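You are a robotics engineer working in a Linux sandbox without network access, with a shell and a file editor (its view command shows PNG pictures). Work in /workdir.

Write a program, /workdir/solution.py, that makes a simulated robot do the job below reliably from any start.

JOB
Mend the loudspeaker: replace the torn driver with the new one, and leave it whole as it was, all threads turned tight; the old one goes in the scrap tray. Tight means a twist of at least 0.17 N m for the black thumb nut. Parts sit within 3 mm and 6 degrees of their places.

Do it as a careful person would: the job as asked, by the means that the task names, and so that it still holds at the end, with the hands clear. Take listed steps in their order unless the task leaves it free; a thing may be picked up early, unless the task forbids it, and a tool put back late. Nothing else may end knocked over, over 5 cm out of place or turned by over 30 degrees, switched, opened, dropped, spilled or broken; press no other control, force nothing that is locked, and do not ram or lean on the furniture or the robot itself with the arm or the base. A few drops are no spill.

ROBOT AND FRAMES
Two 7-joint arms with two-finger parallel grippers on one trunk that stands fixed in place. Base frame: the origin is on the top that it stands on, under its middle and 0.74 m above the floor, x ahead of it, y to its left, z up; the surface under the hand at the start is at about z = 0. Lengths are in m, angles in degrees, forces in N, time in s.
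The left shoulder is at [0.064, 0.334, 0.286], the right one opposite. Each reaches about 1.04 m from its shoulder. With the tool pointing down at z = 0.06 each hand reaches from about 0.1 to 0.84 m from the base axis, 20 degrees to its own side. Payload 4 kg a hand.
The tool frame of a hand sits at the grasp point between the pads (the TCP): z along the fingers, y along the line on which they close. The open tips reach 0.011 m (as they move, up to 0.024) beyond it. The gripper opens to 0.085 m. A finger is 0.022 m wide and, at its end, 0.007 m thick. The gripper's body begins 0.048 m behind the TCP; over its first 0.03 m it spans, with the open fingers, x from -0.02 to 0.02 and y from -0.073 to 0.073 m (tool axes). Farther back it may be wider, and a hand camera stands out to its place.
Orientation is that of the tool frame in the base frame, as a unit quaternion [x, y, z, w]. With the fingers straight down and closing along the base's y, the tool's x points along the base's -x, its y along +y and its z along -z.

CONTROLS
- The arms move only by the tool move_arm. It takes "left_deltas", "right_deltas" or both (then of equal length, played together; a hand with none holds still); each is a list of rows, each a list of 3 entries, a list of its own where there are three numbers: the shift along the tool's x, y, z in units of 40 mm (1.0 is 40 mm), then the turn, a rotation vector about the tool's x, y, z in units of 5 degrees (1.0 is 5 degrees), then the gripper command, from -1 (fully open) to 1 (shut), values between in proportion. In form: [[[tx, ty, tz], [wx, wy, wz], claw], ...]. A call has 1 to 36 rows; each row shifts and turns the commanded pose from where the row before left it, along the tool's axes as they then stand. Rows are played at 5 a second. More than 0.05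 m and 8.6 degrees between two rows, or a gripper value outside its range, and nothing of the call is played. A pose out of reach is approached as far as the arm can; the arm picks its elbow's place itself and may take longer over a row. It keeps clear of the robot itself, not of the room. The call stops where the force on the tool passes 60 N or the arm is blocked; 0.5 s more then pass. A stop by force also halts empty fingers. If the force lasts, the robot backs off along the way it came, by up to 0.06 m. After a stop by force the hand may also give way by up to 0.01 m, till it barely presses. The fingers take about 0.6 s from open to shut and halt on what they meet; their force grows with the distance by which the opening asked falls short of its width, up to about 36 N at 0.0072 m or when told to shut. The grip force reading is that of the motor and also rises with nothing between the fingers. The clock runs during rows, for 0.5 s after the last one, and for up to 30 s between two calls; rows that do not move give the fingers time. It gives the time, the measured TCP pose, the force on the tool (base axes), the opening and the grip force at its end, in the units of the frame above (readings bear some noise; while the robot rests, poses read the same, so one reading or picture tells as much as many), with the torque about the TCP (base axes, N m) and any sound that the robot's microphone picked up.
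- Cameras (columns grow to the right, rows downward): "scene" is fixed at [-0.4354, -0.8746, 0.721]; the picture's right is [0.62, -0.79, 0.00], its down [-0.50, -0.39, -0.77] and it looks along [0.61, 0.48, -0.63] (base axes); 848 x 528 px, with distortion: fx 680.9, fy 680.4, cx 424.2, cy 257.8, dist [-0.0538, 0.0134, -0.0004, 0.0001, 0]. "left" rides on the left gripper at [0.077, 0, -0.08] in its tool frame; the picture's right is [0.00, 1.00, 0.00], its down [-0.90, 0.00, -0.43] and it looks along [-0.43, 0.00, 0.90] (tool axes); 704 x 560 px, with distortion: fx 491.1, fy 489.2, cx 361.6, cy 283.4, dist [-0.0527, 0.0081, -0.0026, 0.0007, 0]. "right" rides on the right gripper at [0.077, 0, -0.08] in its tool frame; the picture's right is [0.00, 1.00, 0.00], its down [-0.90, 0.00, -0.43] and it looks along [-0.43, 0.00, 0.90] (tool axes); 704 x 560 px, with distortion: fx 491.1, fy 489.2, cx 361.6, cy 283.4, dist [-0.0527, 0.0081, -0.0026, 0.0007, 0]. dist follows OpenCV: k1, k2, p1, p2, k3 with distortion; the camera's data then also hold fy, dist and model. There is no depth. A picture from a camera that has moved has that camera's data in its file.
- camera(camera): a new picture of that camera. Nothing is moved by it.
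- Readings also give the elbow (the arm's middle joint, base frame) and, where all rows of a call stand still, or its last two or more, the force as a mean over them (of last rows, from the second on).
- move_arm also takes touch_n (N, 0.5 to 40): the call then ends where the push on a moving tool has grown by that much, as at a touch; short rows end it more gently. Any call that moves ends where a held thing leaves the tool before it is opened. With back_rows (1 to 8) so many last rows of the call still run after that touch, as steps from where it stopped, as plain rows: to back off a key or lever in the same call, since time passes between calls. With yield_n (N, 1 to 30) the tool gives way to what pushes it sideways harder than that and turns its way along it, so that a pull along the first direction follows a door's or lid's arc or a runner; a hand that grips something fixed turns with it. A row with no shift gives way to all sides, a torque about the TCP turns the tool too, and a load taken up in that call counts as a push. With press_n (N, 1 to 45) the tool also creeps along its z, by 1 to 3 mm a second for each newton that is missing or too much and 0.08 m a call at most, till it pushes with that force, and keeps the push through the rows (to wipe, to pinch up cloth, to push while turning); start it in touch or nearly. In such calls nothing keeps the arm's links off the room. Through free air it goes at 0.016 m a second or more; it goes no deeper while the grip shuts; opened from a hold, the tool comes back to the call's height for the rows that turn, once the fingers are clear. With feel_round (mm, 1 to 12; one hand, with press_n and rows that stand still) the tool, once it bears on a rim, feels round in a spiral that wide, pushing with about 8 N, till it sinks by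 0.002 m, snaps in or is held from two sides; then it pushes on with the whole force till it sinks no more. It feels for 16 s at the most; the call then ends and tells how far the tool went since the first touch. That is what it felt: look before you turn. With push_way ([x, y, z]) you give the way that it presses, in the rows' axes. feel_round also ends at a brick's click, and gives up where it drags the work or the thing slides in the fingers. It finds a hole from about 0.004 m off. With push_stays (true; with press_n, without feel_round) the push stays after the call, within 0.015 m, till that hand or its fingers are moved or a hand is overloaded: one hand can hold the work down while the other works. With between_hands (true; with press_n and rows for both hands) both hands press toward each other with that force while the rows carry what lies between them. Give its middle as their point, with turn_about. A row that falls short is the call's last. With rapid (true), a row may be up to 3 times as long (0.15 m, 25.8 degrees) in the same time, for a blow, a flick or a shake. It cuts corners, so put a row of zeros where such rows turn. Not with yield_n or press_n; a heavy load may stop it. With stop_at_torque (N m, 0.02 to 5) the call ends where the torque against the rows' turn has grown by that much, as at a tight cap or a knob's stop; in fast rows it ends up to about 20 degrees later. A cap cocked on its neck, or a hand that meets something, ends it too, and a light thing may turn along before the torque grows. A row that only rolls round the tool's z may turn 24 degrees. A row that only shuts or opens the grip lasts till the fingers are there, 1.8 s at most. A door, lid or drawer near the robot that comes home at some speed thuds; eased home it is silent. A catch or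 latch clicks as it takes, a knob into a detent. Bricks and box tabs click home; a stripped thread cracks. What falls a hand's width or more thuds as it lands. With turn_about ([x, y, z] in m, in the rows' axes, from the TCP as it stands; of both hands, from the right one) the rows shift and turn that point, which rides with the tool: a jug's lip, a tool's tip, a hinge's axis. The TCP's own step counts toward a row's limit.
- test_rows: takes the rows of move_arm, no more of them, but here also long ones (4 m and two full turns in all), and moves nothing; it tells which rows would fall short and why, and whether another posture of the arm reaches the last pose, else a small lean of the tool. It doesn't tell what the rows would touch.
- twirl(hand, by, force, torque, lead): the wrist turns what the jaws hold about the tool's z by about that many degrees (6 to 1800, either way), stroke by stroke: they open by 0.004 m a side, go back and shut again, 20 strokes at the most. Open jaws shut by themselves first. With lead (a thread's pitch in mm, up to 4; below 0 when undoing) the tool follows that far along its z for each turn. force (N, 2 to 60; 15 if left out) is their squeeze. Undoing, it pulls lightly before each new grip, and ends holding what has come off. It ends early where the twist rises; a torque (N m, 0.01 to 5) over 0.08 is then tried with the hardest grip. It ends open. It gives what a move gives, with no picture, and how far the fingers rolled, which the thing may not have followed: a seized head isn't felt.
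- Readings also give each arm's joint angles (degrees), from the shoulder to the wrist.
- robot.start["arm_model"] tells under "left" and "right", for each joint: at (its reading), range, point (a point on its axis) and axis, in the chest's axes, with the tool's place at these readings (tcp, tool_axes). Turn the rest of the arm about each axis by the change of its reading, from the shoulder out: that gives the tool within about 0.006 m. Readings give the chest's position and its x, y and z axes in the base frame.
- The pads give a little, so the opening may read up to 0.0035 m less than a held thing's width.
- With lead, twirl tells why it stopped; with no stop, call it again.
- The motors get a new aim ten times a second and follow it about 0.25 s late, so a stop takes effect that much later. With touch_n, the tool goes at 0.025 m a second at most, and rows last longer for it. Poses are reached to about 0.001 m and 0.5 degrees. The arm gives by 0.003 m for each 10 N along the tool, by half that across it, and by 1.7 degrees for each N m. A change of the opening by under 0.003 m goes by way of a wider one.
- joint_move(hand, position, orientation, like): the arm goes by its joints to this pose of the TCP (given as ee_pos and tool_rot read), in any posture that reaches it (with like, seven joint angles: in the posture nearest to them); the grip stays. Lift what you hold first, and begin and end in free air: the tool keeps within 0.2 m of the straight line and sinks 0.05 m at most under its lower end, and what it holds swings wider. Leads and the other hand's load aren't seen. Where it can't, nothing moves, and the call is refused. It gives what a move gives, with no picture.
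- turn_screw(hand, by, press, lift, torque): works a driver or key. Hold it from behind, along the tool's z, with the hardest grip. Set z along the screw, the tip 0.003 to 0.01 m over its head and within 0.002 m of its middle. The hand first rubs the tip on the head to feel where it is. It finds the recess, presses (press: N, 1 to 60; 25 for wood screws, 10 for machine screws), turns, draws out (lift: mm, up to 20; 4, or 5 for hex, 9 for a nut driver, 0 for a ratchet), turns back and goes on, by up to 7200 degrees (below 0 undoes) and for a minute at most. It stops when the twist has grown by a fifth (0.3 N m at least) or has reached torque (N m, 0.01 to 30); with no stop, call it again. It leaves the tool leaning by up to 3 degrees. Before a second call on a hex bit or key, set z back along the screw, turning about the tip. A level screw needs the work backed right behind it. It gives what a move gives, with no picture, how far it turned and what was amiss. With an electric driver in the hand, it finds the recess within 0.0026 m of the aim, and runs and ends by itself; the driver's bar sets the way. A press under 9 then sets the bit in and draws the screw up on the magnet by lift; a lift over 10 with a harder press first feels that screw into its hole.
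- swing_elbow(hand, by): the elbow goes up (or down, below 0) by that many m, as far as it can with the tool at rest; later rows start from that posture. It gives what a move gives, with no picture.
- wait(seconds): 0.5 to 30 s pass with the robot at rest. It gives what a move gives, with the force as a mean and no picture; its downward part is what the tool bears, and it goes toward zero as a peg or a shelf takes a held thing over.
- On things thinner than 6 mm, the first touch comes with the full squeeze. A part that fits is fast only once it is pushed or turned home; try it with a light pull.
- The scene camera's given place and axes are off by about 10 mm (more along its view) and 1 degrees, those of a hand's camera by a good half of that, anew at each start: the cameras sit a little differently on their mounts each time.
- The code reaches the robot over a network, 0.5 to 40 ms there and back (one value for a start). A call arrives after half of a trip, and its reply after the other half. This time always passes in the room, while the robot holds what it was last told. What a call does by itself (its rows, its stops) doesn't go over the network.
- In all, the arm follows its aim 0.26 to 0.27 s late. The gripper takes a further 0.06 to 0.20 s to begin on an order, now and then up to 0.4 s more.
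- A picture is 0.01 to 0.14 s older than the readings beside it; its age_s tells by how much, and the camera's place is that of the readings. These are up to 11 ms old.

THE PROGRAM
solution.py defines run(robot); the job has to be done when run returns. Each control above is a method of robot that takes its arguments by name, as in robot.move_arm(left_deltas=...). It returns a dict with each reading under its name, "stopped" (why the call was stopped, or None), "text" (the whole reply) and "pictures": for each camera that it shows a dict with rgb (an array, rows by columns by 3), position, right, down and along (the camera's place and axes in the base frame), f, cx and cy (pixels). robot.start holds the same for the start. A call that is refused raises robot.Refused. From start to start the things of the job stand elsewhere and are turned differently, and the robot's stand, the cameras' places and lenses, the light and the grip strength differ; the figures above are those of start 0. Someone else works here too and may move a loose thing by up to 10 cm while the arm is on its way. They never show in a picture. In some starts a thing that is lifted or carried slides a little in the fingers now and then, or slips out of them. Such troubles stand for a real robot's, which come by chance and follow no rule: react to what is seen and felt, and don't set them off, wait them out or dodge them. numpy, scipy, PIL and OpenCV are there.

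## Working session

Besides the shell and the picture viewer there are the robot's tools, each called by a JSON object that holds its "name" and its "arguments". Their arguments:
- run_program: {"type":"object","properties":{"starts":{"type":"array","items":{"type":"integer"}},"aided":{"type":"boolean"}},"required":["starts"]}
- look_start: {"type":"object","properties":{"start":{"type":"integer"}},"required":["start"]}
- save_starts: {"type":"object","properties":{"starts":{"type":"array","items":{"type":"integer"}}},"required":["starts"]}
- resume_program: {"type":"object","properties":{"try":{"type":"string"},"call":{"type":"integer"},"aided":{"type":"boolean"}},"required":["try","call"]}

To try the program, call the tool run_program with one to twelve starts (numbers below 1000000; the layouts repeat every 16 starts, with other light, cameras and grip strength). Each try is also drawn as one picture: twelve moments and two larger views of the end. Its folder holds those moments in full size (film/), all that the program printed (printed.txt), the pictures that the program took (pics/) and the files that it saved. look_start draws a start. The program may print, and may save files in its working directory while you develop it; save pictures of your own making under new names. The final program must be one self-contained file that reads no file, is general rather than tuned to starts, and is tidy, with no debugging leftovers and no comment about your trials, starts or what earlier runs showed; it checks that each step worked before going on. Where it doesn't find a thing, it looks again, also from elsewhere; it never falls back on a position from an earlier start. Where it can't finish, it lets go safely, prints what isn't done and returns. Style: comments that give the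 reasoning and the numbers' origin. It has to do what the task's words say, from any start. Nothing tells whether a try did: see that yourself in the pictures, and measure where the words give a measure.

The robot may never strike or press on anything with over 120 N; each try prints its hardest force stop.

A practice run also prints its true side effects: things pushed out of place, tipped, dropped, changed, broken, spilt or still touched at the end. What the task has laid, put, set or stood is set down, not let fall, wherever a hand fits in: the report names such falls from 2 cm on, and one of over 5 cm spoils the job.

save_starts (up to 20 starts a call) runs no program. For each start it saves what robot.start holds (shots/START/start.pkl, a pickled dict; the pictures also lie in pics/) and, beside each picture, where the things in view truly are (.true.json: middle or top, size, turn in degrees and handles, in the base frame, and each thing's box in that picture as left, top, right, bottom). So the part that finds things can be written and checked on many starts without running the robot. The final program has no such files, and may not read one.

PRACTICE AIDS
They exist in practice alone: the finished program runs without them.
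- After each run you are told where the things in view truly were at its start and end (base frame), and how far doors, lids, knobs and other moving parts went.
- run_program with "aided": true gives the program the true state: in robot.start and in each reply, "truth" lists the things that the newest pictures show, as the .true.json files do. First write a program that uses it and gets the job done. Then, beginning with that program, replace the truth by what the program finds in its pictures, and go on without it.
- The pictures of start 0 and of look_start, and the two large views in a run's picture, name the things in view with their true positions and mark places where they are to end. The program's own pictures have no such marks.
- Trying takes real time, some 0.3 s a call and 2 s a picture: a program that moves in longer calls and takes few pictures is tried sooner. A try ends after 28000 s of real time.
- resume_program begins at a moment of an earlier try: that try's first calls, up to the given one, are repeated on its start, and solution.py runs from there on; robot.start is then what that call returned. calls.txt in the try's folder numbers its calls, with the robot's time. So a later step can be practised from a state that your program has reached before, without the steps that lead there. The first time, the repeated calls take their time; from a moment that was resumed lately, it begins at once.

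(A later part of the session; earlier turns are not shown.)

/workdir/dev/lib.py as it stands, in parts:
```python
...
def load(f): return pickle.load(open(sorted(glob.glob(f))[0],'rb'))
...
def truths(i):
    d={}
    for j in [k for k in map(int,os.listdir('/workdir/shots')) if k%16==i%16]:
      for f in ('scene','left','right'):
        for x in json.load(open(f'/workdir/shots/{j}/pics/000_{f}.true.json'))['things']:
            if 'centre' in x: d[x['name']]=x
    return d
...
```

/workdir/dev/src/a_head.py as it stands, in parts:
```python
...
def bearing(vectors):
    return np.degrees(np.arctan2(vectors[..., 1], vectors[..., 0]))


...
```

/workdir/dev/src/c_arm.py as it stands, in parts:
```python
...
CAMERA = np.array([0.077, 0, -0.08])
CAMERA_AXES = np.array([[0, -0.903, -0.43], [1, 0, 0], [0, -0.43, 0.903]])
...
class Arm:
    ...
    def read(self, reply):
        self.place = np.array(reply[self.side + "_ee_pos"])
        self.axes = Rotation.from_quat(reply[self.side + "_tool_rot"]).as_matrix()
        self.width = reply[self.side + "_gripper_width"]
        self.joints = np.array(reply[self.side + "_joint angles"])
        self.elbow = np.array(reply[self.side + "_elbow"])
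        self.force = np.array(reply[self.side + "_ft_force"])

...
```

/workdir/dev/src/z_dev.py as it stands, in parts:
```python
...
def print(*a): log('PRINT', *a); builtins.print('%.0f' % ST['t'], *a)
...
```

```bash
cd /workdir; cat dev/p3.py; cat dev/sub.py; cat dev/stub.py; cat /tmp/f.sh; cat dev/lib.py; ls runs; ls runs/016_start0 | head -50
```

```text
def probe(job):
    b=job.bench; r=job.robot.r; arm=job.busy
    def cam_tcp(pic):
        c=pic.data; R=np.c_[c['right'],c['down'],c['along']]@CAMERA_AXES.T
        return np.array(c['position'])-R@CAMERA, R
    def rv(A,B): return np.round(Rotation.from_matrix(A@B.T).as_rotvec(degrees=True),2)
    poses=arm.unwound(poses_with(np.zeros(3),np.r_[b.cabinet[:2],0.17],YAWS,0)); c=job.cost(arm,poses,arm.width); p=poses[c.argmin()]
    job.travel(arm,p)
    rng=np.random.default_rng(0)
    for k in range(12):
        d=np.r_[rng.normal(size=2)*0.01,0.02,0,0] if k<6 else np.r_[0,0,0.01,0,0] if k<9 else np.zeros(5)
        arm.play(arm.steps([p+d,p],0.01 if k<6 else 0.0012)+[p]*2); pic=job.look(arm); t,R=cam_tcp(pic)
        s=fit_part(pic,GRILLE,b.grille.foot,b.grille.yaw)
        log('REP read',mm(arm.place-p[:3]),rv(arm.axes,down(*p[3:])),'cam',mm(t-p[:3]),rv(R,down(*p[3:])),'grille',s and np.round((s[0]-b.grille.foot)[:2]*1000,2))
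    log('WAIT',[r.wait(seconds=1)[arm.side+'_wrist_torque'] for k in range(8)])
    log('STILL',[r.move_arm(**{arm.side+'_deltas':arm.rows([arm.pose]*4)})[arm.side+'_wrist_torque'] for k in range(8)])
    if abs(arm.joints[2])>100:
        out=arm.outward(arm.pose); g=np.r_[arm.column+0.31*heading(out),0.39,out,0]; job.travel(arm,g)
        q=arm.joints; like=[-out,0,0,90,0,90,0]; log('FLIP',q,like)
        try:
            rep=r.joint_move(hand=arm.side,position=list(arm.place),orientation=list(Rotation.from_matrix(arm.axes).as_quat()),like=like)
            arm.read(rep); arm.resync(); log('FLIP done',arm.joints,P(arm.pose),rep['time_s'],rep['text'][-200:])
        except r.Refused as e: log('FLIP refused',e)
    nut=b.nuts[0]; arm,hold,yaws=job.grip_nut(nut,0)
    while True:
        job.stroke(arm,hold,yaws[1:])
        if nut.undone>2280 and job.take_up(arm,hold): break
        job.regrip(arm,hold,yaws[-2::-1])
    hold=arm.hold; yaw=yaws[len(yaws)//2]
    for off in ((0,0),(1.5,0),(0,-2.5),(-2,2),(0,1.5),(3,1)):
        foot=b.in_cabinet(nut.socket); arm.move(raised(hold.poses(foot,yaw)[0],0.013),step=0.01)
        foot,yaw=job.aim(arm,IN_PLACE,foot,yaw); pose=hold.poses(foot+np.r_[off,0]/1000,yaw)[0]
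        arm.move(raised(pose,0.011)); arm.creep(pose[2]-0.004); log('FEEL off',off,'high %.1f'%(1000*(arm.place[2]-pose[2])))
        if arm.place[2]-pose[2]>0.003:
            t0=ST['t']; rep=r.move_arm(**{arm.side+'_deltas':arm.rows([arm.pose]*2)},press_n=5,feel_round=4); arm.read(rep); arm.resync()
            log('FEEL %.1f s'%(rep['time_s']-t0),mm(arm.place-hold.poses(foot,yaw)[0][:3]),arm.force,rep['stopped'],[l for l in rep['text'].split('\n') if not l.startswith(('left_','right_','chest','time_s','stopped'))])
        arm.creep(pose[2]+0.012,0.0012,5)
    job.put(arm,ON_TABLE)
import glob
def sub(a,b):
    hits=[f for f in sorted(glob.glob('/workdir/dev/src/*.py')) if a in open(f).read()]
    assert len(hits)==1,(a,hits); s=open(hits[0]).read(); assert s.count(a)==1,(a,s.count(a)); open(hits[0],'w').write(s.replace(a,b))
# planner test with a perfect stub robot, things from the truth
exec(open('/workdir/dev/lib.py').read())
import sys
class Stub:
    class Refused(Exception): pass
    def __init__(s,i):
        s.start=load(f'/workdir/shots/{i}/start.pkl'); s.st=dict(s.start); s.t=0; s.job=None
    def test_rows(s,**k): 
        assert len(list(k.values())[0])<=36
        return {'text':'every row is in reach'}
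    def swing_elbow(s,hand,by): s.st[hand+'_joint angles'][2]=0; return s.st
    def move_arm(s,touch_n=None,stop_at_torque=None,**k):
        (key,rows),=k.items(); side=key[:-7]; p=np.array(s.st[side+'_ee_pos']); R=Rotation.from_quat(s.st[side+'_tool_rot']); s.st['stopped']=None
        arm=[a for a in s.job.arms if a.side==side][0]; assert 1<=len(rows)<=36; s.t+=0.5+0.2*len(rows)
        for sh,tu,c in rows:
            assert length(np.array(sh))*0.04<=0.05 and length(np.array(tu))*5<=8.6,(sh,tu)
            p=p+R.apply(np.array(sh)*0.04); R=R*Rotation.from_rotvec(np.array(tu)*5,degrees=True)
        if touch_n and arm.hold and rows[-1][0][2]>0: p[2]+=0.006; s.st['stopped']='asked line'
        if stop_at_torque and (stop_at_torque>0.2 or s.part.undone<150): s.st['stopped']='asked'
        y=bearing(R.as_matrix()[:,1])+90
        s.st[side+"_ee_pos"]=p; s.st[side+"_elbow"]=arm.links(np.r_[p,y,0][None])[0,1]; s.st[side+'_tool_rot']=R.as_quat(); s.st[side+'_gripper_width']=(1-c)/2*0.085 if c<1 else s.part.kind.width
        q=list(s.st[side+'_joint angles']); q[6]=arm.hand*wrap(y-bearing(p[:2]-arm.column)); s.st[side+'_joint angles']=q
        return s.st
def f(p): return '(%.3f %.3f %.3f y%.0f t%.0f)'%tuple(p)
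class J(Job):
    def look(s,arm): return None
    def see_cabinet(s,p): return True
    def see_tray(s,p): return True
    def see_part(s,p,q): return True
    def see_hold(s,a,p): pass
    def calibrate(s,arm): arm.mount+=1e-6
    def aim(s,arm,where,foot,yaw): return foot,yaw
    def shut(s,arm,part): s.robot.part=part; super().shut(arm,part)
    def plan_pick(s,part,where,ch):
        t=time.time(); r=super().plan_pick(part,where,ch); arm,h,take,put,foot=r
        if arm.mount.any(): print('   pick',part.name,where,arm.side,f(take),f(put),'%.1f %.1f'%(s.grips_at(arm,h,part.foot,take[3])[1][0],s.grips_at(arm,h,foot,put[3])[1][0]),'%.1fs'%(time.time()-t))
        return r
    def plan_turning(s,nut,ch):
        arm,h,y=r=super().plan_turning(nut,ch)
        if arm.mount.any() and nut.mounted: print('   turn',nut.name,arm.side,'tilt',h.tilt,'%.0f..%.0f'%(y[0],y[-1]),'%.1f'%s.grips_at(arm,h,nut.foot,y)[1].max())
        return r
    def let_go(s,arm,foot,m):
        if not m and arm.hold.part.kind is NUT: print('        parked',foot[:2])
        super().let_go(arm,foot,m)
    def drive(s,arm,way,onward=()):
        if V>1 or (V and sys._getframe(1).f_code.co_name=='step_aside'): print('        ',sys._getframe(1).f_code.co_name,arm.side,f(way[-1]),'top %.2f'%max(w[2] for w in way))
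        super().drive(arm,way,onward)
    def route(s,arm,a,b,o=()):
        try: return super().route(arm,a,b,o)
        except Replan: raise
    def survey(s):
        b=s.bench; T=s.T; c=T['loudspeaker cabinet']
        b.set_cabinet(np.r_[np.array(c['centre'][:2])+spin(c['yaw'])[:2,:2]@[0,0.0067],c['yaw']])
        t=T.get('scrap tray',dict(centre=[0.13,0.17],yaw=40)); b.tray=np.r_[t['centre'][:2],t['yaw']]; b.new.foot=np.r_[T['new driver']['centre'][:2],0]
        l=T.get('loudspeaker leaflet',dict(centre=[-0.2,-0.15],yaw=90)); lp=np.r_[l['centre'][:2],l['yaw']]
        n=heading(s.normal); d=CELLS[...,:2]@n; back=lp[:2]@n+0.12
        ok=(d<back)&(d>back-0.6)&(length(CELLS[...,:2]-b.cabinet[:2])<0.45)&(from_edges(CELLS,lp,np.array([0.21,0.1]))>0)&~b.footprints(0.01)
        b.empty[:]=ok; b.refresh()
        s.busy=min(s.arms,key=lambda a:length(a.column-b.cabinet[:2])); s.busy.mount+=1e-6
V=int(sys.argv[1])
_r=Arm.refuse
def refuse(s,p,why):
    print("      refuse",s.side,why,f(p[0])); _r(s,p,why)
Arm.refuse=refuse
for i in map(int,sys.argv[2:]):
    r=Stub(i); j=J(r); r.job=j; j.T=truths(i); j.normal={0:0,5:180,11:180}.get(i,45); print('layout',i); t=time.time(); j.mend(); print('  sim %.0f cpu %.0f'%(r.t,time.time()-t))
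grep -v -e 'pick nut' | sed 's/the //g; s/spacer //; s/ in its place/ >seat/; s/ on table/ >table/; s/ in scrap tray/ >tray/; s/ [0-9.]*s$//; s/0\.\([0-9][0-9]\)[0-9]/.\1/g' | cut -c1-150
import glob,pickle,json,os,time
exec(''.join(open(f).read() for f in sorted(glob.glob('/workdir/dev/src/[a-y]_*.py'))))
np.set_printoptions(precision=2, suppress=True, linewidth=200)
def load(f): return pickle.load(open(sorted(glob.glob(f))[0],'rb'))
def gamma(p): return (255*(p.data['rgb'][:,:,::-1]/255.)**0.75).astype('u1')
def tile(ims,cols,sc,out='/tmp/m.png'):
    ims=[cv2.resize(i,None,fx=sc,fy=sc,interpolation=cv2.INTER_AREA) for i in ims]; h=max(i.shape[0] for i in ims); w=max(i.shape[1] for i in ims)
    M=np.zeros((-(-len(ims)//cols)*h,cols*w,3),'u1')
    for k,i in enumerate(ims): M[k//cols*h:k//cols*h+i.shape[0],k%cols*w:k%cols*w+i.shape[1]]=i
    cv2.imwrite(out,M)
def draw(im,p,outlines,axes,foot,col=(0,255,0)):
    for o in outlines:
        for u in p.pixel(rim_points(p,o,axes,foot)[0]@axes.T+foot): cv2.circle(im,tuple(np.clip(np.rint(u),-9,9999).astype(int).tolist()),1,col,-1)
    return im
def truths(i):
    d={}
    for j in [k for k in map(int,os.listdir('/workdir/shots')) if k%16==i%16]:
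      for f in ('scene','left','right'):
        for x in json.load(open(f'/workdir/shots/{j}/pics/000_{f}.true.json'))['things']:
            if 'centre' in x: d[x['name']]=x
    return d
def cam(f,mount=None):
    d=load(f); rgb=d['pic']['rgb']
    if rgb.ndim<3: rgb=cv2.imdecode(rgb,cv2.IMREAD_UNCHANGED)
    p=Picture({**d['pic'],'rgb':rgb}, d['mount'] if mount is None else mount)
    if 'hidden' in d: p.hidden=np.unpackbits(d['hidden'])[:p.hidden.size].reshape(p.hidden.shape).copy()
    return p,d
def label(im,t): cv2.putText(im,t,(6,24),0,0.8,(0,255,255),2); return im
002_start14
003_start14
004_start14
005_start14
006_start13
006_start14
006_start29
006_start30
006_start45
006_start46
007_start14
007_start30
007_start46
008_start14
008_start30
008_start46
008_start62
009_start14
010_start14
011_start14
011_start30
013_start1
013_start11
013_start14
013_start4
014_start0
014_start1
014_start11
014_start14
014_start3
014_start5
014_start7
014_start8
015_start0
015_start3
015_start5
016_start0
016_start14
calls.txt
cam_0006.4.pkl
cam_0013.3.pkl
cam_0017.9.pkl
cam_0022.2.pkl
cam_0030.7.pkl
cam_0036.7.pkl
cam_0042.7.pkl
cam_0049.0.pkl
cam_0052.7.pkl
cam_0060.2.pkl
cam_0064.9.pkl
cam_0070.4.pkl
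cam_0075.2.pkl
cam_0079.8.pkl
cam_0086.3.pkl
cam_0092.5.pkl
cam_0099.0.pkl
cam_0106.9.pkl
cam_0118.9.pkl
cam_0121.4.pkl
cam_0123.9.pkl
cam_0126.3.pkl
cam_0128.8.pkl
cam_0131.3.pkl
cam_0136.2.pkl
cam_0141.0.pkl
cam_0145.9.pkl
cam_0147.6.pkl
cam_0149.3.pkl
cam_0150.9.pkl
cam_0182.2.pkl
cam_0392.6.pkl
cam_0396.5.pkl
cam_0407.7.pkl
cam_0417.4.pkl
cam_0429.0.pkl
cam_0439.8.pkl
cam_0469.6.pkl
cam_0475.0.pkl
cam_0481.2.pkl
cam_0483.8.pkl
cam_0486.2.pkl
cam_0488.6.pkl
cam_0491.0.pkl
cam_0493.5.pkl
cam_0498.3.pkl
cam_0503.2.pkl
cam_0508.1.pkl
cam_0509.9.pkl
```

View /workdir/start0/pics/000_scene.png

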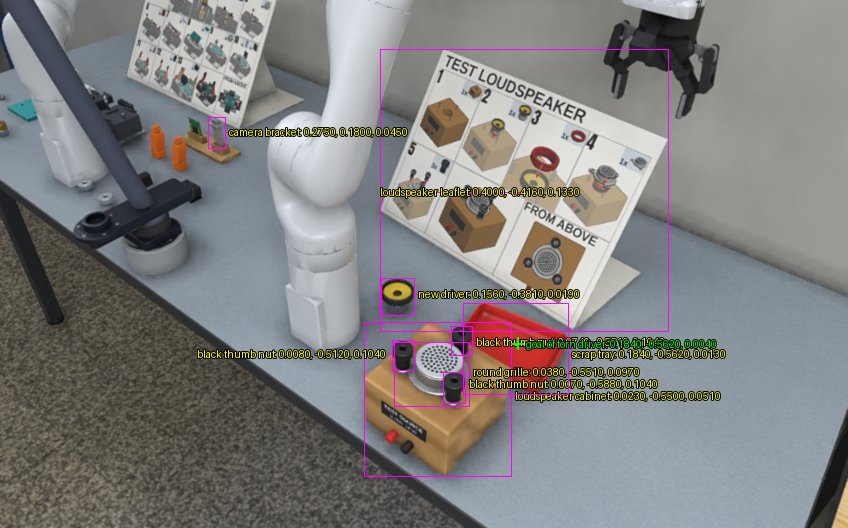

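```bash
cd /workdir; grep -h REP runs/016_start0/log.txt | cut -c1-170; grep -l twirl runs/*/calls.txt; grep -h 'creep True' runs/014_start14/log.txt | cut -c1-120 | head -20; cat > /tmp/off.py <<'E'
exec(open('/workdir/dev/lib.py').read())
for s in (0,1,3,5,7,8,11,14):
    D={}
    for f in sorted(glob.glob(f'/workdir/runs/014_start{s}/cam_*.pkl')):
        d=pickle.load(open(f,'rb')); c=d['pic']; A=np.c_[c['right'],c['down'],c['along']]
        R=Rotation.from_matrix(A@CAMERA_AXES.T).as_matrix(); p=np.array(c['position'])-R@CAMERA
        D.setdefault(round(c['cx'],1),[]).append(np.r_[(p-d['p'])@R*1000,Rotation.from_matrix(R.T@d['R']).as_rotvec(degrees=True)])
    for k,v in D.items(): v=np.array(v); print(s,k,len(v),np.median(v,0),v.std(0))
print({k:v for k,v in c.items() if k!='rgb'})
E
python3 /tmp/off.py
```

```text
 118.9 REP read [-0.9  2.4  0.3] [0.01 0.16 0.34] cam [-0.4  2.9 -0.5] [-0.02  0.16  0.26] grille [-0.01  0.6 ]
 121.4 REP read [0.2 2.8 0.1] [0.01 0.16 0.34] cam [ 1.2  3.5 -0.5] [-0.07  0.12  0.28] grille [0.21 0.71]
 123.9 REP read [-1.   3.1  0.4] [0.01 0.16 0.34] cam [-0.3  3.7 -0.2] [-0.02  0.15  0.28] grille [0.18 0.76]
 126.3 REP read [ 0.5  2.5 -0.1] [0.01 0.16 0.34] cam [ 1.4  3.3 -0.5] [-0.06  0.12  0.24] grille [0.3  0.91]
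 128.8 REP read [-0.2  0.6  0.1] [0.01 0.16 0.34] cam [ 0.6  1.3 -0.4] [-0.03  0.13  0.26] grille [0.07 0.69]
 131.3 REP read [-0.5  1.  -0.2] [0.01 0.16 0.34] cam [ 0.4  1.7 -0.7] [-0.03  0.13  0.25] grille [0.15 0.73]
 136.2 REP read [-0.3  2.4  0.1] [0.01 0.16 0.34] cam [ 0.6  3.1 -0.4] [-0.03  0.11  0.28] grille [0.19 0.7 ]
 141.0 REP read [-0.4  2.3 -0.4] [0.01 0.16 0.34] cam [ 0.4  3.1 -0.9] [-0.02  0.14  0.28] grille [0.21 0.72]
 145.9 REP read [0.3 1.4 0.2] [0.01 0.16 0.34] cam [ 0.9  1.9 -0.2] [-0.02  0.13  0.28] grille [-0.01  0.67]
 147.6 REP read [0.3 1.3 0.2] [0.01 0.16 0.34] cam [ 1.   1.9 -0.1] [-0.02  0.12  0.27] grille [0.03 0.73]
 149.3 REP read [0.3 1.3 0.2] [0.01 0.16 0.34] cam [ 1.   1.9 -0.1] [-0.03  0.12  0.27] grille [0.04 0.73]
 150.9 REP read [0.3 1.3 0.2] [0.01 0.16 0.34] cam [ 1.   1.9 -0.1] [-0.02  0.12  0.27] grille [0.02 0.73]
 481.2 REP read [-0.   1.8  2. ] [-0.08  0.08 -0.16] cam [0.6 2.2 1.4] [-0.17  0.08 -0.24] grille [-0.2   0.38]
 483.8 REP read [-1.   0.8  2.4] [-0.08  0.08 -0.16] cam [-0.3  1.2  1.9] [-0.18  0.08 -0.23] grille None
 486.2 REP read [1.2 0.9 1.5] [-0.08  0.08 -0.16] cam [1.8 1.5 0.8] [-0.19  0.05 -0.23] grille None
 488.6 REP read [-1.7 -1.2  1.2] [-0.08  0.08 -0.16] cam [-1.  -0.5  0.7] [-0.19  0.07 -0.24] grille [-0.1  0.3]
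 491.0 REP read [-2.7 -0.1  2.4] [-0.08  0.08 -0.16] cam [-1.9  0.4  2. ] [-0.17  0.07 -0.21] grille [-0.25  0.41]
 493.5 REP read [-1.8  1.1  1.2] [-0.08  0.08 -0.16] cam [-1.   1.5  0.7] [-0.17  0.06 -0.24] grille None
 498.3 REP read [-1.3  1.3  0.7] [ 0.08 -0.24 -0.16] cam [-0.3  1.8  0.3] [ 0.06 -0.32 -0.2 ] grille [0.08 0.39]
 503.2 REP read [-1.5 -0.2  1.7] [ 0.08 -0.24 -0.16] cam [-0.5  0.3  1.1] [ 0.05 -0.3  -0.19] grille [0.05 0.27]
 508.1 REP read [-2.1  0.5  2.1] [ 0.08 -0.24 -0.16] cam [-0.9  1.2  1.7] [ 0.05 -0.3  -0.19] grille [-0.03  0.59]
 509.9 REP read [-2.   0.4  2.2] [ 0.08 -0.24 -0.16] cam [-0.8  1.2  1.7] [ 0.05 -0.3  -0.19] grille [0.05 0.58]
 511.6 REP read [-2.   0.4  2.2] [ 0.08 -0.24 -0.16] cam [-0.8  1.2  1.7] [ 0.05 -0.3  -0.19] grille [0.04 0.59]
 513.3 REP read [-2.   0.4  2.2] [ 0.08 -0.24 -0.16] cam [-0.8  1.2  1.7] [ 0.05 -0.3  -0.19] grille [0.05 0.59]
runs/003_start14/calls.txt
runs/004_start14/calls.txt
runs/005_start14/calls.txt
runs/010_start14/calls.txt
runs/011_start14/calls.txt
runs/011_start30/calls.txt
 311.8   creep True to 33.8 at (240.2 -20.0 39.3 y60.0 t0.1) f [ 0.3 -0.5  0.9]
 587.4   creep True to 33.5 at (259.5 -99.8 38.7 y-60.0 t0.6) f [-0.2 -0.4 -0.1]
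 794.4   creep True to 33.6 at (179.9 -79.9 39.0 y-59.9 t-0.1) f [ 0.9 -0.3  0.3]
 844.7   creep True to 22.1 at (221.2 96.8 27.9 y-59.7 t-12.3) f [-0.8  0.1  0.4]
 888.1   creep True to 21.4 at (97.7 -158.9 26.2 y-40.1 t7.4) f [-0.2  0.2  0.6]
 925.8   creep True to 48.1 at (393.0 -410.4 54.0 y-95.3 t24.2) f [-0.4  0.   1. ]
 975.3   creep True to 103.5 at (255.8 -260.3 109.6 y5.2 t-11.9) f [ 1.2 -0.1  0.1]
1019.8   creep True to 112.3 at (260.0 -263.5 120.4 y-29.8 t-16.9) f [-0.6 -0.2  0.5]
0 361.6 88 [-0.63 -0.5   0.46 -0.04 -0.04 -0.01] [0.75 0.44 0.24 0.1  0.06 0.05]
1 361.6 63 [-0.21  0.13  0.59 -0.    0.03  0.01] [0.56 0.53 0.2  0.07 0.06 0.05]
3 361.6 92 [-0.08 -0.14  0.64  0.01  0.02 -0.05] [0.43 0.44 0.26 0.06 0.06 0.05]
5 361.6 40 [-0.17  0.06  0.46 -0.01  0.03 -0.03] [0.81 0.61 0.26 0.08 0.08 0.04]
7 361.6 48 [0.22 0.19 0.32 0.03 0.04 0.06] [0.56 0.59 0.27 0.07 0.08 0.04]
8 361.6 50 [-0.41 -0.52  0.3  -0.01 -0.01 -0.06] [0.72 0.74 0.26 0.07 0.07 0.04]
11 361.6 24 [-0.23  0.32  0.43  0.    0.09  0.07] [0.53 0.67 0.28 0.09 0.09 0.04]
14 361.6 63 [ 0.2   0.08  0.57  0.01  0.   -0.01] [0.69 0.68 0.3  0.07 0.06 0.05]
{'position': array([ 0.35, -0.25,  0.22]), 'right': array([ 0.08, -1.  , -0.  ]), 'down': array([-0.79, -0.07,  0.6 ]), 'along': array([-0.6 , -0.05, -0.8 ]), 'f': 491.1, 'cx': 361.6, 'cy': 283.4, 'fy': 489.2, 'dist': array([-0.05,  0.01, -0.  ,  0.  ,  0.  ]), 'model': 'radial', 'age_s': 0.038}
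```

```bash
cd /workdir; cat > /tmp/w.py <<'E'
exec(open('/workdir/dev/lib.py').read())
for i in range(16):
    s=load(f'/workdir/shots/{i}/start.pkl'); T=truths(i); l=T.get('loudspeaker leaflet'); c=T['loudspeaker cabinet']
    print(i,'L',np.array(s['left_ee_pos']),'R',np.array(s['right_ee_pos']),'yaws',[round(float(bearing(Rotation.from_quat(s[k+'_tool_rot']).as_matrix()[:,1])+90)) for k in('left','right')],'cab',np.array(c['centre'][:2]),'leaf',l and (np.array(l['centre'][:2]),l['yaw']),'scene',np.array(s['pictures']['scene']['position']))
E
python3 /tmp/w.py; grep -n -B3 -A3 FORCE runs/014_start8/log.txt | cut -c1-160 | head -30
```

```text
0 L [ 0.46 -0.04  0.38] R [ 0.46 -0.59  0.3 ] yaws [180, 180] cab [ 0.02 -0.55] leaf (array([ 0.4 , -0.42]), -97.0) scene [-0.44 -0.87  0.72]
1 L [ 0.46 -0.07  0.38] R [ 0.42 -0.47  0.38] yaws [180, 180] cab [ 0.16 -0.2 ] leaf (array([ 0.52, -0.14]), -53.0) scene [-0.76 -0.1   1.33]
2 L [ 0.45 -0.07  0.38] R [ 0.45 -0.6   0.31] yaws [180, 180] cab [ 0.2  -0.24] leaf (array([ 0.5 , -0.18]), -39.0) scene [ 0.56 -1.67  0.96]
3 L [ 0.45 -0.08  0.3 ] R [ 0.41 -0.43  0.32] yaws [180, 180] cab [ 0.21 -0.26] leaf (array([ 0.5 , -0.14]), -39.0) scene [ 0.53 -1.35  1.27]
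4 L [ 0.46 -0.03  0.38] R [ 0.39 -0.49  0.31] yaws [180, 180] cab [ 0.22 -0.25] leaf (array([ 0.47, -0.18]), -46.0) scene [ 0.41 -1.28  0.75]
5 L [0.37 0.49 0.36] R [0.38 0.01 0.28] yaws [180, 180] cab [0.16 0.15] leaf None scene [ 0.56 -0.41  1.14]
6 L [ 0.45 -0.07  0.38] R [ 0.36 -0.52  0.36] yaws [180, 180] cab [ 0.21 -0.28] leaf (array([ 0.34, -0.02]), -44.0) scene [ 0.51 -1.42  1.17]
7 L [ 0.46 -0.06  0.36] R [ 0.42 -0.58  0.3 ] yaws [180, 180] cab [ 0.23 -0.36] leaf (array([ 0.41, -0.11]), -34.0) scene [ 0.47 -1.16  1.01]
8 L [ 0.46 -0.01  0.36] R [ 0.45 -0.53  0.35] yaws [180, 180] cab [ 0.32 -0.31] leaf (array([ 0.5 , -0.13]), -38.0) scene [ 0.68 -1.38  0.65]
9 L [ 0.54 -0.04  0.31] R [ 0.37 -0.51  0.38] yaws [180, 180] cab [ 0.23 -0.28] leaf (array([ 0.51, -0.19]), -46.0) scene [ 0.58 -1.    0.6 ]
10 L [ 0.54 -0.08  0.28] R [ 0.43 -0.53  0.33] yaws [180, 180] cab [ 0.22 -0.23] leaf (array([ 0.5 , -0.18]), -45.0) scene [ 0.34 -1.24  1.42]
11 L [ 0.54 -0.01  0.31] R [ 0.4  -0.52  0.36] yaws [180, 180] cab [ 0.1  -0.17] leaf None scene [ 0.31 -0.08  1.08]
12 L [ 0.46 -0.04  0.38] R [ 0.38 -0.51  0.38] yaws [180, 180] cab [ 0.24 -0.25] leaf (array([ 0.37, -0.02]), -36.0) scene [-0.18 -0.21  0.81]
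13 L [ 0.45 -0.07  0.38] R [ 0.37 -0.45  0.38] yaws [180, 180] cab [ 0.28 -0.28] leaf (array([ 0.5 , -0.13]), -30.0) scene [ 0.71 -0.83  0.72]
14 L [ 0.45 -0.08  0.31] R [ 0.38 -0.5   0.38] yaws [180, 180] cab [ 0.25 -0.27] leaf (array([ 0.5 , -0.11]), -60.0) scene [ 0.21 -0.95  0.69]
15 L [ 0.46 -0.04  0.38] R [ 0.42 -0.48  0.28] yaws [180, 180] cab [ 0.24 -0.25] leaf (array([ 0.53, -0.18]), -40.0) scene [ 0.62 -1.68  0.97]
96- 790.5   see_part nut 3 True [1.   0.64] [ 559.8 -540.9    0. ] | err [-0.2  1.1  0. ] yaw 55.0 tilt 0
97- 790.5 STEP 4 put the grille on the table calls 313 cpu 15
98- 790.5   plan_pick the grille on the table right (323.8 -302.8 110.4 y15.0 t0.0) (200.0 60.0 25.4 y80.0 t0.0)
99: 796.2    FORCE [-28.5, -10.2, -1.7] [0.444, 0.0899, 0.4177]
100: 797.5    FORCE [-28.8, -9.7, -2.3] [0.444, 0.0899, 0.4178]
101- 797.5 PRINT Trying to put the grille on the table: the left arm fell short
102- 800.0 STEP 4 put the grille on the table calls 317 cpu 17
103- 800.0   plan_pick the grille on the table right (323.8 -302.8 110.4 y15.0 t0.0) (200.0 60.0 25.4 y80.0 t0.0)
```

```bash
cd /workdir; ls runs/015_start0; grep -h 'stroke\|see_cab\|STEP' runs/015_start3/log.txt | cut -c1-130 | head -50; grep -h 'see_cab' runs/014_start14/log.txt | cut -c1-100 | sed -n 5,22p
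```

```text
calls.txt
cam_0009.1.pkl
cam_0016.2.pkl
cam_0020.9.pkl
cam_0025.7.pkl
cam_0035.1.pkl
cam_0044.0.pkl
cam_0050.3.pkl
cam_0056.6.pkl
cam_0060.6.pkl
cam_0069.2.pkl
cam_0072.6.pkl
cam_0078.9.pkl
cam_0083.8.pkl
cam_0088.4.pkl
cam_0094.9.pkl
cam_0101.6.pkl
cam_0107.7.pkl
cam_0114.6.pkl
film
film.png
log.txt
pics
printed.txt
solution.py
state_00.pkl
state_99.pkl
   0.0 STEP 0 find the things calls 0 cpu 1
  93.1   see_cabinet True [0.97] [ 214.2 -257.5] 259.18 | err [ 0.7 -0.2  0. ] yaw 0.2 tilt 0
  97.5   see_cabinet True [0.95] [ 214.6 -257.4] 259.05 | err [ 1.  -0.1  0. ] yaw 0.1 tilt 0
 101.0   see_cabinet True [0.95] [ 214.7 -257.6] 259.07 | err [ 1.1 -0.3  0. ] yaw 0.1 tilt 0
 108.9   see_cabinet True [0.91] [ 214.4 -257.5] 259.11 | err [ 0.9 -0.2  0. ] yaw 0.1 tilt 0
 116.5   see_cabinet True [0.95] [ 215.5 -257.8] 259.12 | err [ 2.  -0.5  0. ] yaw 0.1 tilt 0
 123.5   see_cabinet True [0.95] [ 214.9 -258.7] 259.26 | err [ 1.3 -1.4  0. ] yaw 0.3 tilt 0
 128.3   see_cabinet True [0.98] [ 215.3 -258.5] 259.14 | err [ 1.7 -1.2  0. ] yaw 0.1 tilt 0
 210.1   see_cabinet True [0.94] [ 213.8 -257.9] 259.14 | err [ 0.2 -0.6  0. ] yaw 0.1 tilt 0
 229.0   stroke False 192 off [0.1 0.1 0.2] f [-1.1 -3.4  0.5] q3 62 w 0.025
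 242.9   stroke False 385 off [-0.1  0.1 -0.4] f [ 0.6 -2.3  1.6] q3 63 w 0.0239
 256.5   stroke False 577 off [ 0.2 -0.  -0.9] f [ 0.4 -0.1  1. ] q3 62 w 0.0249
 270.1   stroke False 769 off [ 0.2  0.6 -0.7] f [3.1 0.3 1.6] q3 62 w 0.0242
 283.8   stroke False 961 off [ 0.   0.2 -0.9] f [1.2 0.5 2.4] q3 62 w 0.0249
 297.2   stroke False 1153 off [ 0.2  0.5 -1.6] f [ 1.   0.3 -0.5] q3 63 w 0.0247
 310.8   stroke False 1345 off [ 0.2  0.3 -1.2] f [ 0.3  0.3 -0.1] q3 62 w 0.0246
 324.8   stroke False 1537 off [ 0.4  0.8 -1.1] f [0.5 4.6 1.6] q3 63 w 0.0247
 338.9   stroke False 1729 off [ 0.3  0.4 -1. ] f [-0.2  0.1  3.6] q3 62 w 0.0243
 347.9   stroke False 1537 off [ 0.5  0.8 -1.1] f [0.1 2.6 0.9] q3 27 w 0.0245
 361.5   stroke False 1345 off [ 0.3  0.3 -0.5] f [-0.2  2.8 -0.9] q3 26 w 0.0249
 375.8   stroke False 1153 off [0.3 0.5 0.2] f [2.  1.3 0.6] q3 28 w 0.0245
 389.6   stroke False 961 off [0.5 0.4 1.6] f [0.1 1.2 2.6] q3 27 w 0.0249
 404.4   stroke False 769 off [0.6 0.6 1.3] f [0.6 2.7 1. ] q3 27 w 0.025
 418.9   stroke False 577 off [0.4 0.4 0.5] f [ 0.3  0.3 -0.3] q3 27 w 0.0243
 433.3   stroke False 385 off [0.5 0.3 1.4] f [0.7 0.7 2.5] q3 28 w 0.0249
 442.6   stroke False 577 off [ 0.4 -0.2  0.8] f [2.  0.5 3.1] q3 64 w 0.0246
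 456.3   stroke False 769 off [0.6 0.7 0.1] f [2.  1.9 2.4] q3 64 w 0.0245
 470.8   stroke False 961 off [0.5 0.7 0. ] f [2.1 1.5 1.7] q3 64 w 0.0246
 485.0   stroke False 1153 off [ 0.9  0.6 -0.4] f [2.9 0.3 2.5] q3 64 w 0.0249
 498.6   stroke False 1345 off [ 0.7  0.6 -1.1] f [4.4 0.1 0.7] q3 64 w 0.0244
 512.4   stroke False 1538 off [ 1.   1.3 -1.4] f [2.  2.7 1.3] q3 65 w 0.0248
 526.4   stroke False 1730 off [ 0.8  1.1 -1.3] f [2.6 0.4 0.5] q3 64 w 0.0244
 535.5   stroke False 1537 off [ 1.   0.3 -0.7] f [2.2 0.7 0.7] q3 30 w 0.0239
 549.1   stroke False 1346 off [1.2 1.2 0.1] f [ 0.5  3.  -0.1] q3 30 w 0.0247
 563.7   stroke False 1154 off [1.2 1.  0.7] f [2.2 1.9 0. ] q3 30 w 0.0243
 577.7   stroke False 962 off [1.2 1.1 1.1] f [2.7 2.5 1.2] q3 31 w 0.0246
 589.9   stroke True 852 off [0. 0. 0.] f [ 2.   0.2 -0.4] q3 47 w 0.0248
 602.0   stroke False 660 off [ 1.4  1.3 -0.1] f [3.4 2.6 0.4] q3 31 w 0.025
 617.4   stroke True 468 off [0. 0. 0.] f [ 1.6  0.9 -0.1] q3 31 w 0.0249
 629.9   stroke True 372 off [0. 0. 0.] f [1.8 0.2 0.8] q3 49 w 0.0245
 641.1   stroke False 180 off [1.7 1.1 0. ] f [3.7 2.3 0.3] q3 29 w 0.0249
 654.9   stroke False -11 off [1.9 1.  0.7] f [2.6 1.9 1.6] q3 30 w 0.0246
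 668.9   stroke True -199 off [0. 0. 0.] f [ 1.3 -1.5 -1.3] q3 30 w 0.0248
 678.8   stroke False -202 off [ 1.2  0.7 -0.2] f [ 3.3  1.7 -0.2] q3 64 w 0.0242
 679.9   stroke False -205 off [ 1.2  0.5 -0.3] f [ 2.9  0.4 -0.1] q3 63 w 0.0248
 681.1   stroke False -208 off [ 0.4 -0.1 -0.4] f [2.2 0.3 0.6] q3 64 w 0.0248
 682.2   stroke False -211 off [ 0.5 -0.  -0.4] f [3.2 0.3 0.1] q3 63 w 0.0248
 683.4   stroke False -214 off [ 0.5 -0.2 -0.4] f [2.8 0.2 0.2] q3 62 w 0.0248
 684.5   stroke False -217 off [ 0.7 -0.1 -0.5] f [3.1 0.8 0.2] q3 62 w 0.0248
 685.7   stroke False -220 off [ 0.8 -0.1 -0.5] f [ 4.5 -0.5  0.4] q3 61 w 0.0248
  92.0   see_cabinet True [0.98] [ 253.7 -260.3] 0.34 | err [ 2.7 -0.   0. ] yaw 0.3 tilt 0
  98.1   see_cabinet True [0.93] [ 253.  -260.7] 0.37 | err [ 2.  -0.4  0. ] yaw 0.4 tilt 0
 101.4   see_cabinet True [0.74] [ 253.2 -260.8] 0.51 | err [ 2.2 -0.5  0. ] yaw 0.5 tilt 0
 120.8   see_cabinet True [0.84] [ 252.7 -260.5] 0.35 | err [ 1.7 -0.2  0. ] yaw 0.3 tilt 0
 392.9   see_cabinet True [0.87] [ 252.2 -260.6] -0.07 | err [ 0.2 -0.3  0. ] yaw -0.1 tilt 0
 599.8   see_cabinet True [0.92] [ 252.2 -260.8] -0.21 | err [0.2 0.5 0. ] yaw -0.2 tilt 0
 804.7   see_cabinet True [0.97] [ 252.6 -261.1] -0.15 | err [0.6 0.2 0. ] yaw -0.2 tilt 0
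 855.7   see_cabinet True [0.93] [ 252.8 -260.8] -0.06 | err [0.8 0.5 0. ] yaw -0.1 tilt 0
 897.2   see_cabinet True [1.] [ 252.7 -260.8] -0.08 | err [0.7 0.5 0. ] yaw -0.1 tilt 0
 965.9   see_cabinet True [1.] [ 253.2 -261. ] 0.30 | err [1.2 0.3 0. ] yaw 0.3 tilt 0
 967.8   see_cabinet True [1.] [ 253.4 -261. ] 0.25 | err [1.4 0.3 0. ] yaw 0.2 tilt 0
 979.1   see_cabinet True [0.98] [ 253.3 -259.4] 0.54 | err [ 1.3 -0.1  0. ] yaw 0.5 tilt 0
1009.1   see_cabinet True [0.97] [ 253.5 -259.4] 0.48 | err [ 1.5 -0.1  0. ] yaw 0.5 tilt 0
1010.8   see_cabinet True [0.93] [ 253.6 -259.4] 0.56 | err [ 1.6 -0.1  0. ] yaw 0.6 tilt 0
1022.8   see_cabinet True [0.99] [ 253.7 -259.4] 0.49 | err [ 1.7 -0.1  0. ] yaw 0.5 tilt 0
1029.3   see_cabinet True [1.] [ 253.5 -259.2] 0.50 | err [1.5 0.1 0. ] yaw 0.5 tilt 0
1034.4   see_cabinet True [0.99] [ 253.6 -259.4] 0.49 | err [ 1.6 -0.1  0. ] yaw 0.5 tilt 0
1039.4   see_cabinet True [1.] [ 253.6 -259.5] 0.46 | err [ 1.6 -0.2  0. ] yaw 0.5 tilt 0
```

```bash
cd /workdir; cat dev/p2.py; grep -v 'drive\|likely\|see_\|hints' runs/015_start5/log.txt | cut -c1-150 | tail -42
```

```text
def probe(job):
    b=job.bench; r=job.robot.r
    def E(arm,p): 
        m=arm.measured()-p; return '%5.1f %5.1f %5.1f' % tuple(m[:3]*1000)
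    def settle(arm,p,n):
        out=[E(arm,p)]
        for k in range(n):
            arm.read(r.wait(seconds=0.5)); out.append(E(arm,p))
        return ' |'.join(out)
    if not DEV.get('torque') or abs(b.cabinet[1]+0.26)>0.02:
      for arm in job.arms[::-1]:
        for tilt in (0,-18):
            poses=arm.unwound(poses_with(np.zeros(3),np.r_[b.cabinet[:2],0.19],YAWS,tilt)); c=job.cost(arm,poses,arm.width)
            if not np.isfinite(c.min()): continue
            p=poses[c.argmin()]
            try: job.travel(arm,p,[raised(p,-0.025)])
            except Trouble as t: log('no',t); continue
            log('after travel',settle(arm,p,5),np.round(arm.joints))
            rep=r.camera(camera=arm.side); log('keys',[k for k in rep if 'ee_pos' in k])
            for mode in ('creep','move'):
              for k in range(3):
                c0=ST['calls']; arm.home_in(p); n=ST['calls']-c0; a=settle(arm,p,2); q=raised(p,-0.025); j0=arm.joints
                arm.creep(q[2]) if mode=='creep' else arm.move(q,step=0.005)
                log(mode,n,a,' => ',settle(arm,q,2),'dq',np.round(arm.joints-j0)[:3])
        job.rise(arm,0.26)
      return
    nut=b.nuts[0]; arm,hold,yaws=job.grip_nut(nut,0)
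    for k in range(8):
        job.stroke(arm,hold,yaws[1:]); job.regrip(arm,hold,yaws[-2::-1])
    job.stroke(arm,hold,yaws[1:])
    mv=r.move_arm
    def spy_move(**k):
        rep=mv(**k)
        if 'stop_at_torque' in k: log('   T',k['stop_at_torque'],len(k[arm.side+'_deltas']),rep['stopped'],rep[arm.side+'_wrist_torque'],np.round(k[arm.side+'_deltas'][0][1],3))
        return rep
    job.robot.move_arm=lambda **k: (lambda rep:(ST.update(t=rep['time_s']),rep)[1])(spy_move(**k))
    for rep in range(2):
        while nut.undone>420:
            job.regrip(arm,hold,np.r_[yaws[yaws>arm.pose[3]],yaws[-1]]); job.stroke(arm,hold,yaws[-2::-1],torque=0.1)
        for k in range(7*(rep==0)):
            job.regrip(arm,hold,np.r_[yaws[yaws<arm.pose[3]][::-1],yaws[0]]); job.stroke(arm,hold,yaws[1:])
    while True:
        job.regrip(arm,hold,np.r_[yaws[yaws>arm.pose[3]],yaws[-1]])
        if job.stroke(arm,hold,yaws[-2::-1],torque=0.1) and nut.undone<60: break
    job.regrip(arm,hold,np.r_[yaws[yaws>arm.pose[3]],yaws[-1]])
    for k in range(14):
        job.stroke(arm,hold,[arm.pose[3]-3],1.5,0.6)
    job.regrip(arm,hold,np.r_[yaws[yaws>arm.pose[3]],yaws[-1]])
    job.stroke(arm,hold,yaws[-7:-6],1.5,0.27)
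    arm.grip(0.04)
 205.6   creep False to 165.0 at (152.3 154.6 164.0 y74.7 t-0.3) f [-0.2  0.6  0.1]
 205.6 creep 5   1.0   0.5   0.3 |  0.9   0.5   0.3 |  0.9   0.5   0.3  =>   -1.2   0.0  -1.0 | -1.1   0.1  -0.8 | -1.1   0.1  -0.8 dq [1. 2. 1.]
 216.0 move 3   0.2  -0.2  -0.5 |  0.2  -0.2  -0.6 |  0.2  -0.2  -0.6  =>   -0.6  -0.4  -0.8 | -0.6  -0.3  -0.6 | -0.6  -0.4  -0.7 dq [-0.  2. -1.]
 229.2 move 5  -0.3  -0.6   0.4 | -0.3  -0.6   0.4 | -0.3  -0.6   0.4  =>    1.1  -1.1  -1.4 |  1.1  -1.0  -1.2 |  1.1  -1.1  -1.2 dq [-0.  2. -1.]
 242.3 move 5  -0.3  -0.1  -0.5 | -0.3  -0.1  -0.5 | -0.3  -0.1  -0.5  =>    0.3  -0.7  -0.3 |  0.3  -0.6  -0.2 |  0.3  -0.6  -0.3 dq [1. 2. 1.]
 250.4 after travel  -1.0  -1.2  -0.9 | -1.0  -1.2  -0.8 | -1.0  -1.2  -0.8 | -1.0  -1.2  -0.8 | -1.0  -1.2  -0.8 | -1.0  -1.2  -0.8 [ 82.  38.  22.  
 250.4 keys []
 269.2   creep False to 165.0 at (153.8 155.4 165.8 y10.1 t-18.3) f [-0.2 -0.5 -0.3]
 269.2 creep 5  -0.2   0.3  -0.1 | -0.1   0.3  -0.1 | -0.1   0.3  -0.1  =>    0.3   0.8   0.8 |  0.3   0.9   0.9 |  0.3   0.9   0.9 dq [-1.  2. -1.]
 283.8   creep False to 165.0 at (154.3 153.7 165.4 y9.6 t-17.9) f [ 1.3  0.2 -0.2]
 283.8 creep 4  -0.2   0.0   0.2 | -0.2   0.0   0.2 | -0.2   0.0   0.2  =>    0.8  -0.9   0.4 |  0.7  -0.9   0.7 |  0.7  -0.9   0.6 dq [-0.  2. -1.]
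 299.8   creep False to 165.0 at (154.8 153.7 165.3 y9.9 t-18.1) f [-0.3  0.2  0.5]
 299.8 creep 5  -0.3  -0.2  -0.2 | -0.3  -0.2  -0.1 | -0.4  -0.2  -0.1  =>    1.3  -0.9   0.3 |  1.4  -0.7   0.6 |  1.4  -0.7   0.5 dq [-1.  2. -1.]
 312.9 move 5  -0.7   0.7   0.3 | -0.6   0.7   0.4 | -0.6   0.7   0.3  =>    0.3   0.0   0.4 |  0.3   0.1   0.5 |  0.3   0.0   0.5 dq [-0.  2. -1.]
 323.4 move 3   0.3   0.0   0.3 |  0.2  -0.1   0.3 |  0.2   0.0   0.3  =>   -1.1   0.3  -2.0 | -1.1   0.4  -1.9 | -1.0   0.4  -1.9 dq [-0.  2. -1.]
 336.5 move 5  -0.4  -0.1   0.5 | -0.5  -0.1   0.4 | -0.4  -0.1   0.4  =>   -0.0  -0.4   0.3 | -0.0  -0.3   0.5 | -0.0  -0.3   0.4 dq [-0.  2. -1.]
 352.4    swing left [175.  14. 130. 137. -14.  52.  25.]
 352.4 after travel   1.4   0.2   0.4 |  1.4   0.3   0.5 |  1.4   0.3   0.4 |  1.4   0.3   0.5 |  1.4   0.3   0.5 |  1.4   0.3   0.4 [175.  14. 130. 1
 352.4 keys []
 368.6   creep False to 165.0 at (152.8 154.6 164.8 y-59.9 t-0.2) f [ 0.  -0.6  0.8]
 368.6 creep 3  -0.3  -0.1  -0.7 | -0.3  -0.1  -0.7 | -0.3  -0.1  -0.7  =>   -0.7   0.0  -0.2 | -0.6   0.0  -0.1 | -0.6   0.0  -0.1 dq [-15.   3. -13.
 380.5   creep False to 165.0 at (153.1 154.0 164.0 y-60.0 t-0.2) f [ 0.8 -0.2 -0.7]
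 380.5 creep 2   0.2  -0.1  -0.2 |  0.1  -0.1  -0.2 |  0.2  -0.1  -0.2  =>   -0.4  -0.6  -1.0 | -0.2  -0.6  -0.9 | -0.2  -0.6  -0.9 dq [ -6.  -3. -10.
 396.4   creep False to 165.0 at (153.8 154.9 164.8 y-59.9 t-0.1) f [ 0.9 -0.1 -0.4]
 396.4 creep 5  -0.4  -0.7  -0.3 | -0.4  -0.7  -0.3 | -0.4  -0.7  -0.3  =>    0.3   0.3  -0.2 |  0.3   0.2  -0.1 |  0.3   0.2  -0.1 dq [-6. -3. -9.]
 409.6 move 5   0.8  -0.4  -0.4 |  0.8  -0.4  -0.4 |  0.8  -0.4  -0.4  =>    0.3  -0.7   1.1 |  0.4  -0.8   1.1 |  0.4  -0.8   1.1 dq [-4. -2. -8.]
 418.7 move 2   0.1  -0.2  -0.4 |  0.1  -0.2  -0.4 |  0.1  -0.2  -0.4  =>    0.9  -0.4   0.4 |  0.9  -0.4   0.5 |  0.9  -0.4   0.5 dq [-5. -4. -9.]
 431.8 move 5   0.1   0.7   0.1 |  0.2   0.7   0.1 |  0.2   0.7   0.1  =>   -0.4   0.4   0.3 | -0.3   0.5   0.3 | -0.3   0.4   0.3 dq [-6. -3. -9.]
 438.9    swing left [100.  10.  45. 126.  -6.  65.   9.]
 438.9 after travel  -0.1  -0.2   0.4 | -0.2  -0.1   0.3 | -0.2  -0.1   0.4 | -0.2  -0.1   0.4 | -0.2  -0.1   0.4 | -0.2  -0.1   0.4 [100.  10.  45. 1
 438.9 keys []
 455.0   creep False to 165.0 at (155.0 153.8 164.4 y-59.6 t-17.9) f [ 0.  -0.3 -0.1]
 455.0 creep 3  -0.1  -0.1   0.3 | -0.1  -0.1   0.2 | -0.1  -0.1   0.2  =>    1.5  -0.8  -0.6 |  1.4  -0.9  -0.4 |  1.4  -0.9  -0.4 dq [-3.  4. -1.]
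 470.9   creep False to 165.0 at (154.7 154.6 163.6 y-60.0 t-18.2) f [-0.7 -0.6 -0.1]
 470.9 creep 5   0.3  -0.5  -0.4 |  0.3  -0.5  -0.4 |  0.3  -0.5  -0.4  =>    1.2   0.0  -1.4 |  0.9   0.0  -1.2 |  0.9   0.0  -1.2 dq [-2.  4. -1.]
 486.9   creep False to 165.0 at (153.7 154.1 166.1 y-60.1 t-17.9) f [-0.3  0.4  0.9]
 486.9 creep 5   0.2  -0.4   0.3 |  0.2  -0.4   0.3 |  0.2  -0.4   0.3  =>    0.2  -0.5   1.1 |  0.2  -0.5   1.3 |  0.2  -0.5   1.3 dq [-2.  4. -1.]
 500.0 move 5  -0.3  -0.5   0.3 | -0.3  -0.6   0.3 | -0.3  -0.6   0.3  =>   -0.7  -0.7   0.5 | -0.7  -0.7   0.6 | -0.7  -0.7   0.5 dq [0. 3. 2.]
 513.1 move 5  -0.2  -0.3   0.2 | -0.2  -0.3   0.2 | -0.2  -0.3   0.2  =>    0.9   1.4  -0.8 |  0.9   1.3  -0.8 |  0.9   1.3  -0.8 dq [-2.  4. -1.]
 526.3 move 5   0.2   0.7  -0.7 |  0.2   0.7  -0.7 |  0.2   0.7  -0.7  =>   -0.1   1.6  -0.4 | -0.1   1.6  -0.4 | -0.1   1.6  -0.4 dq [-2.  3. -1.]
 530.5 PRINT The loudspeaker is mended.
 530.5 END calls 210 pics 17 cpu 17
```

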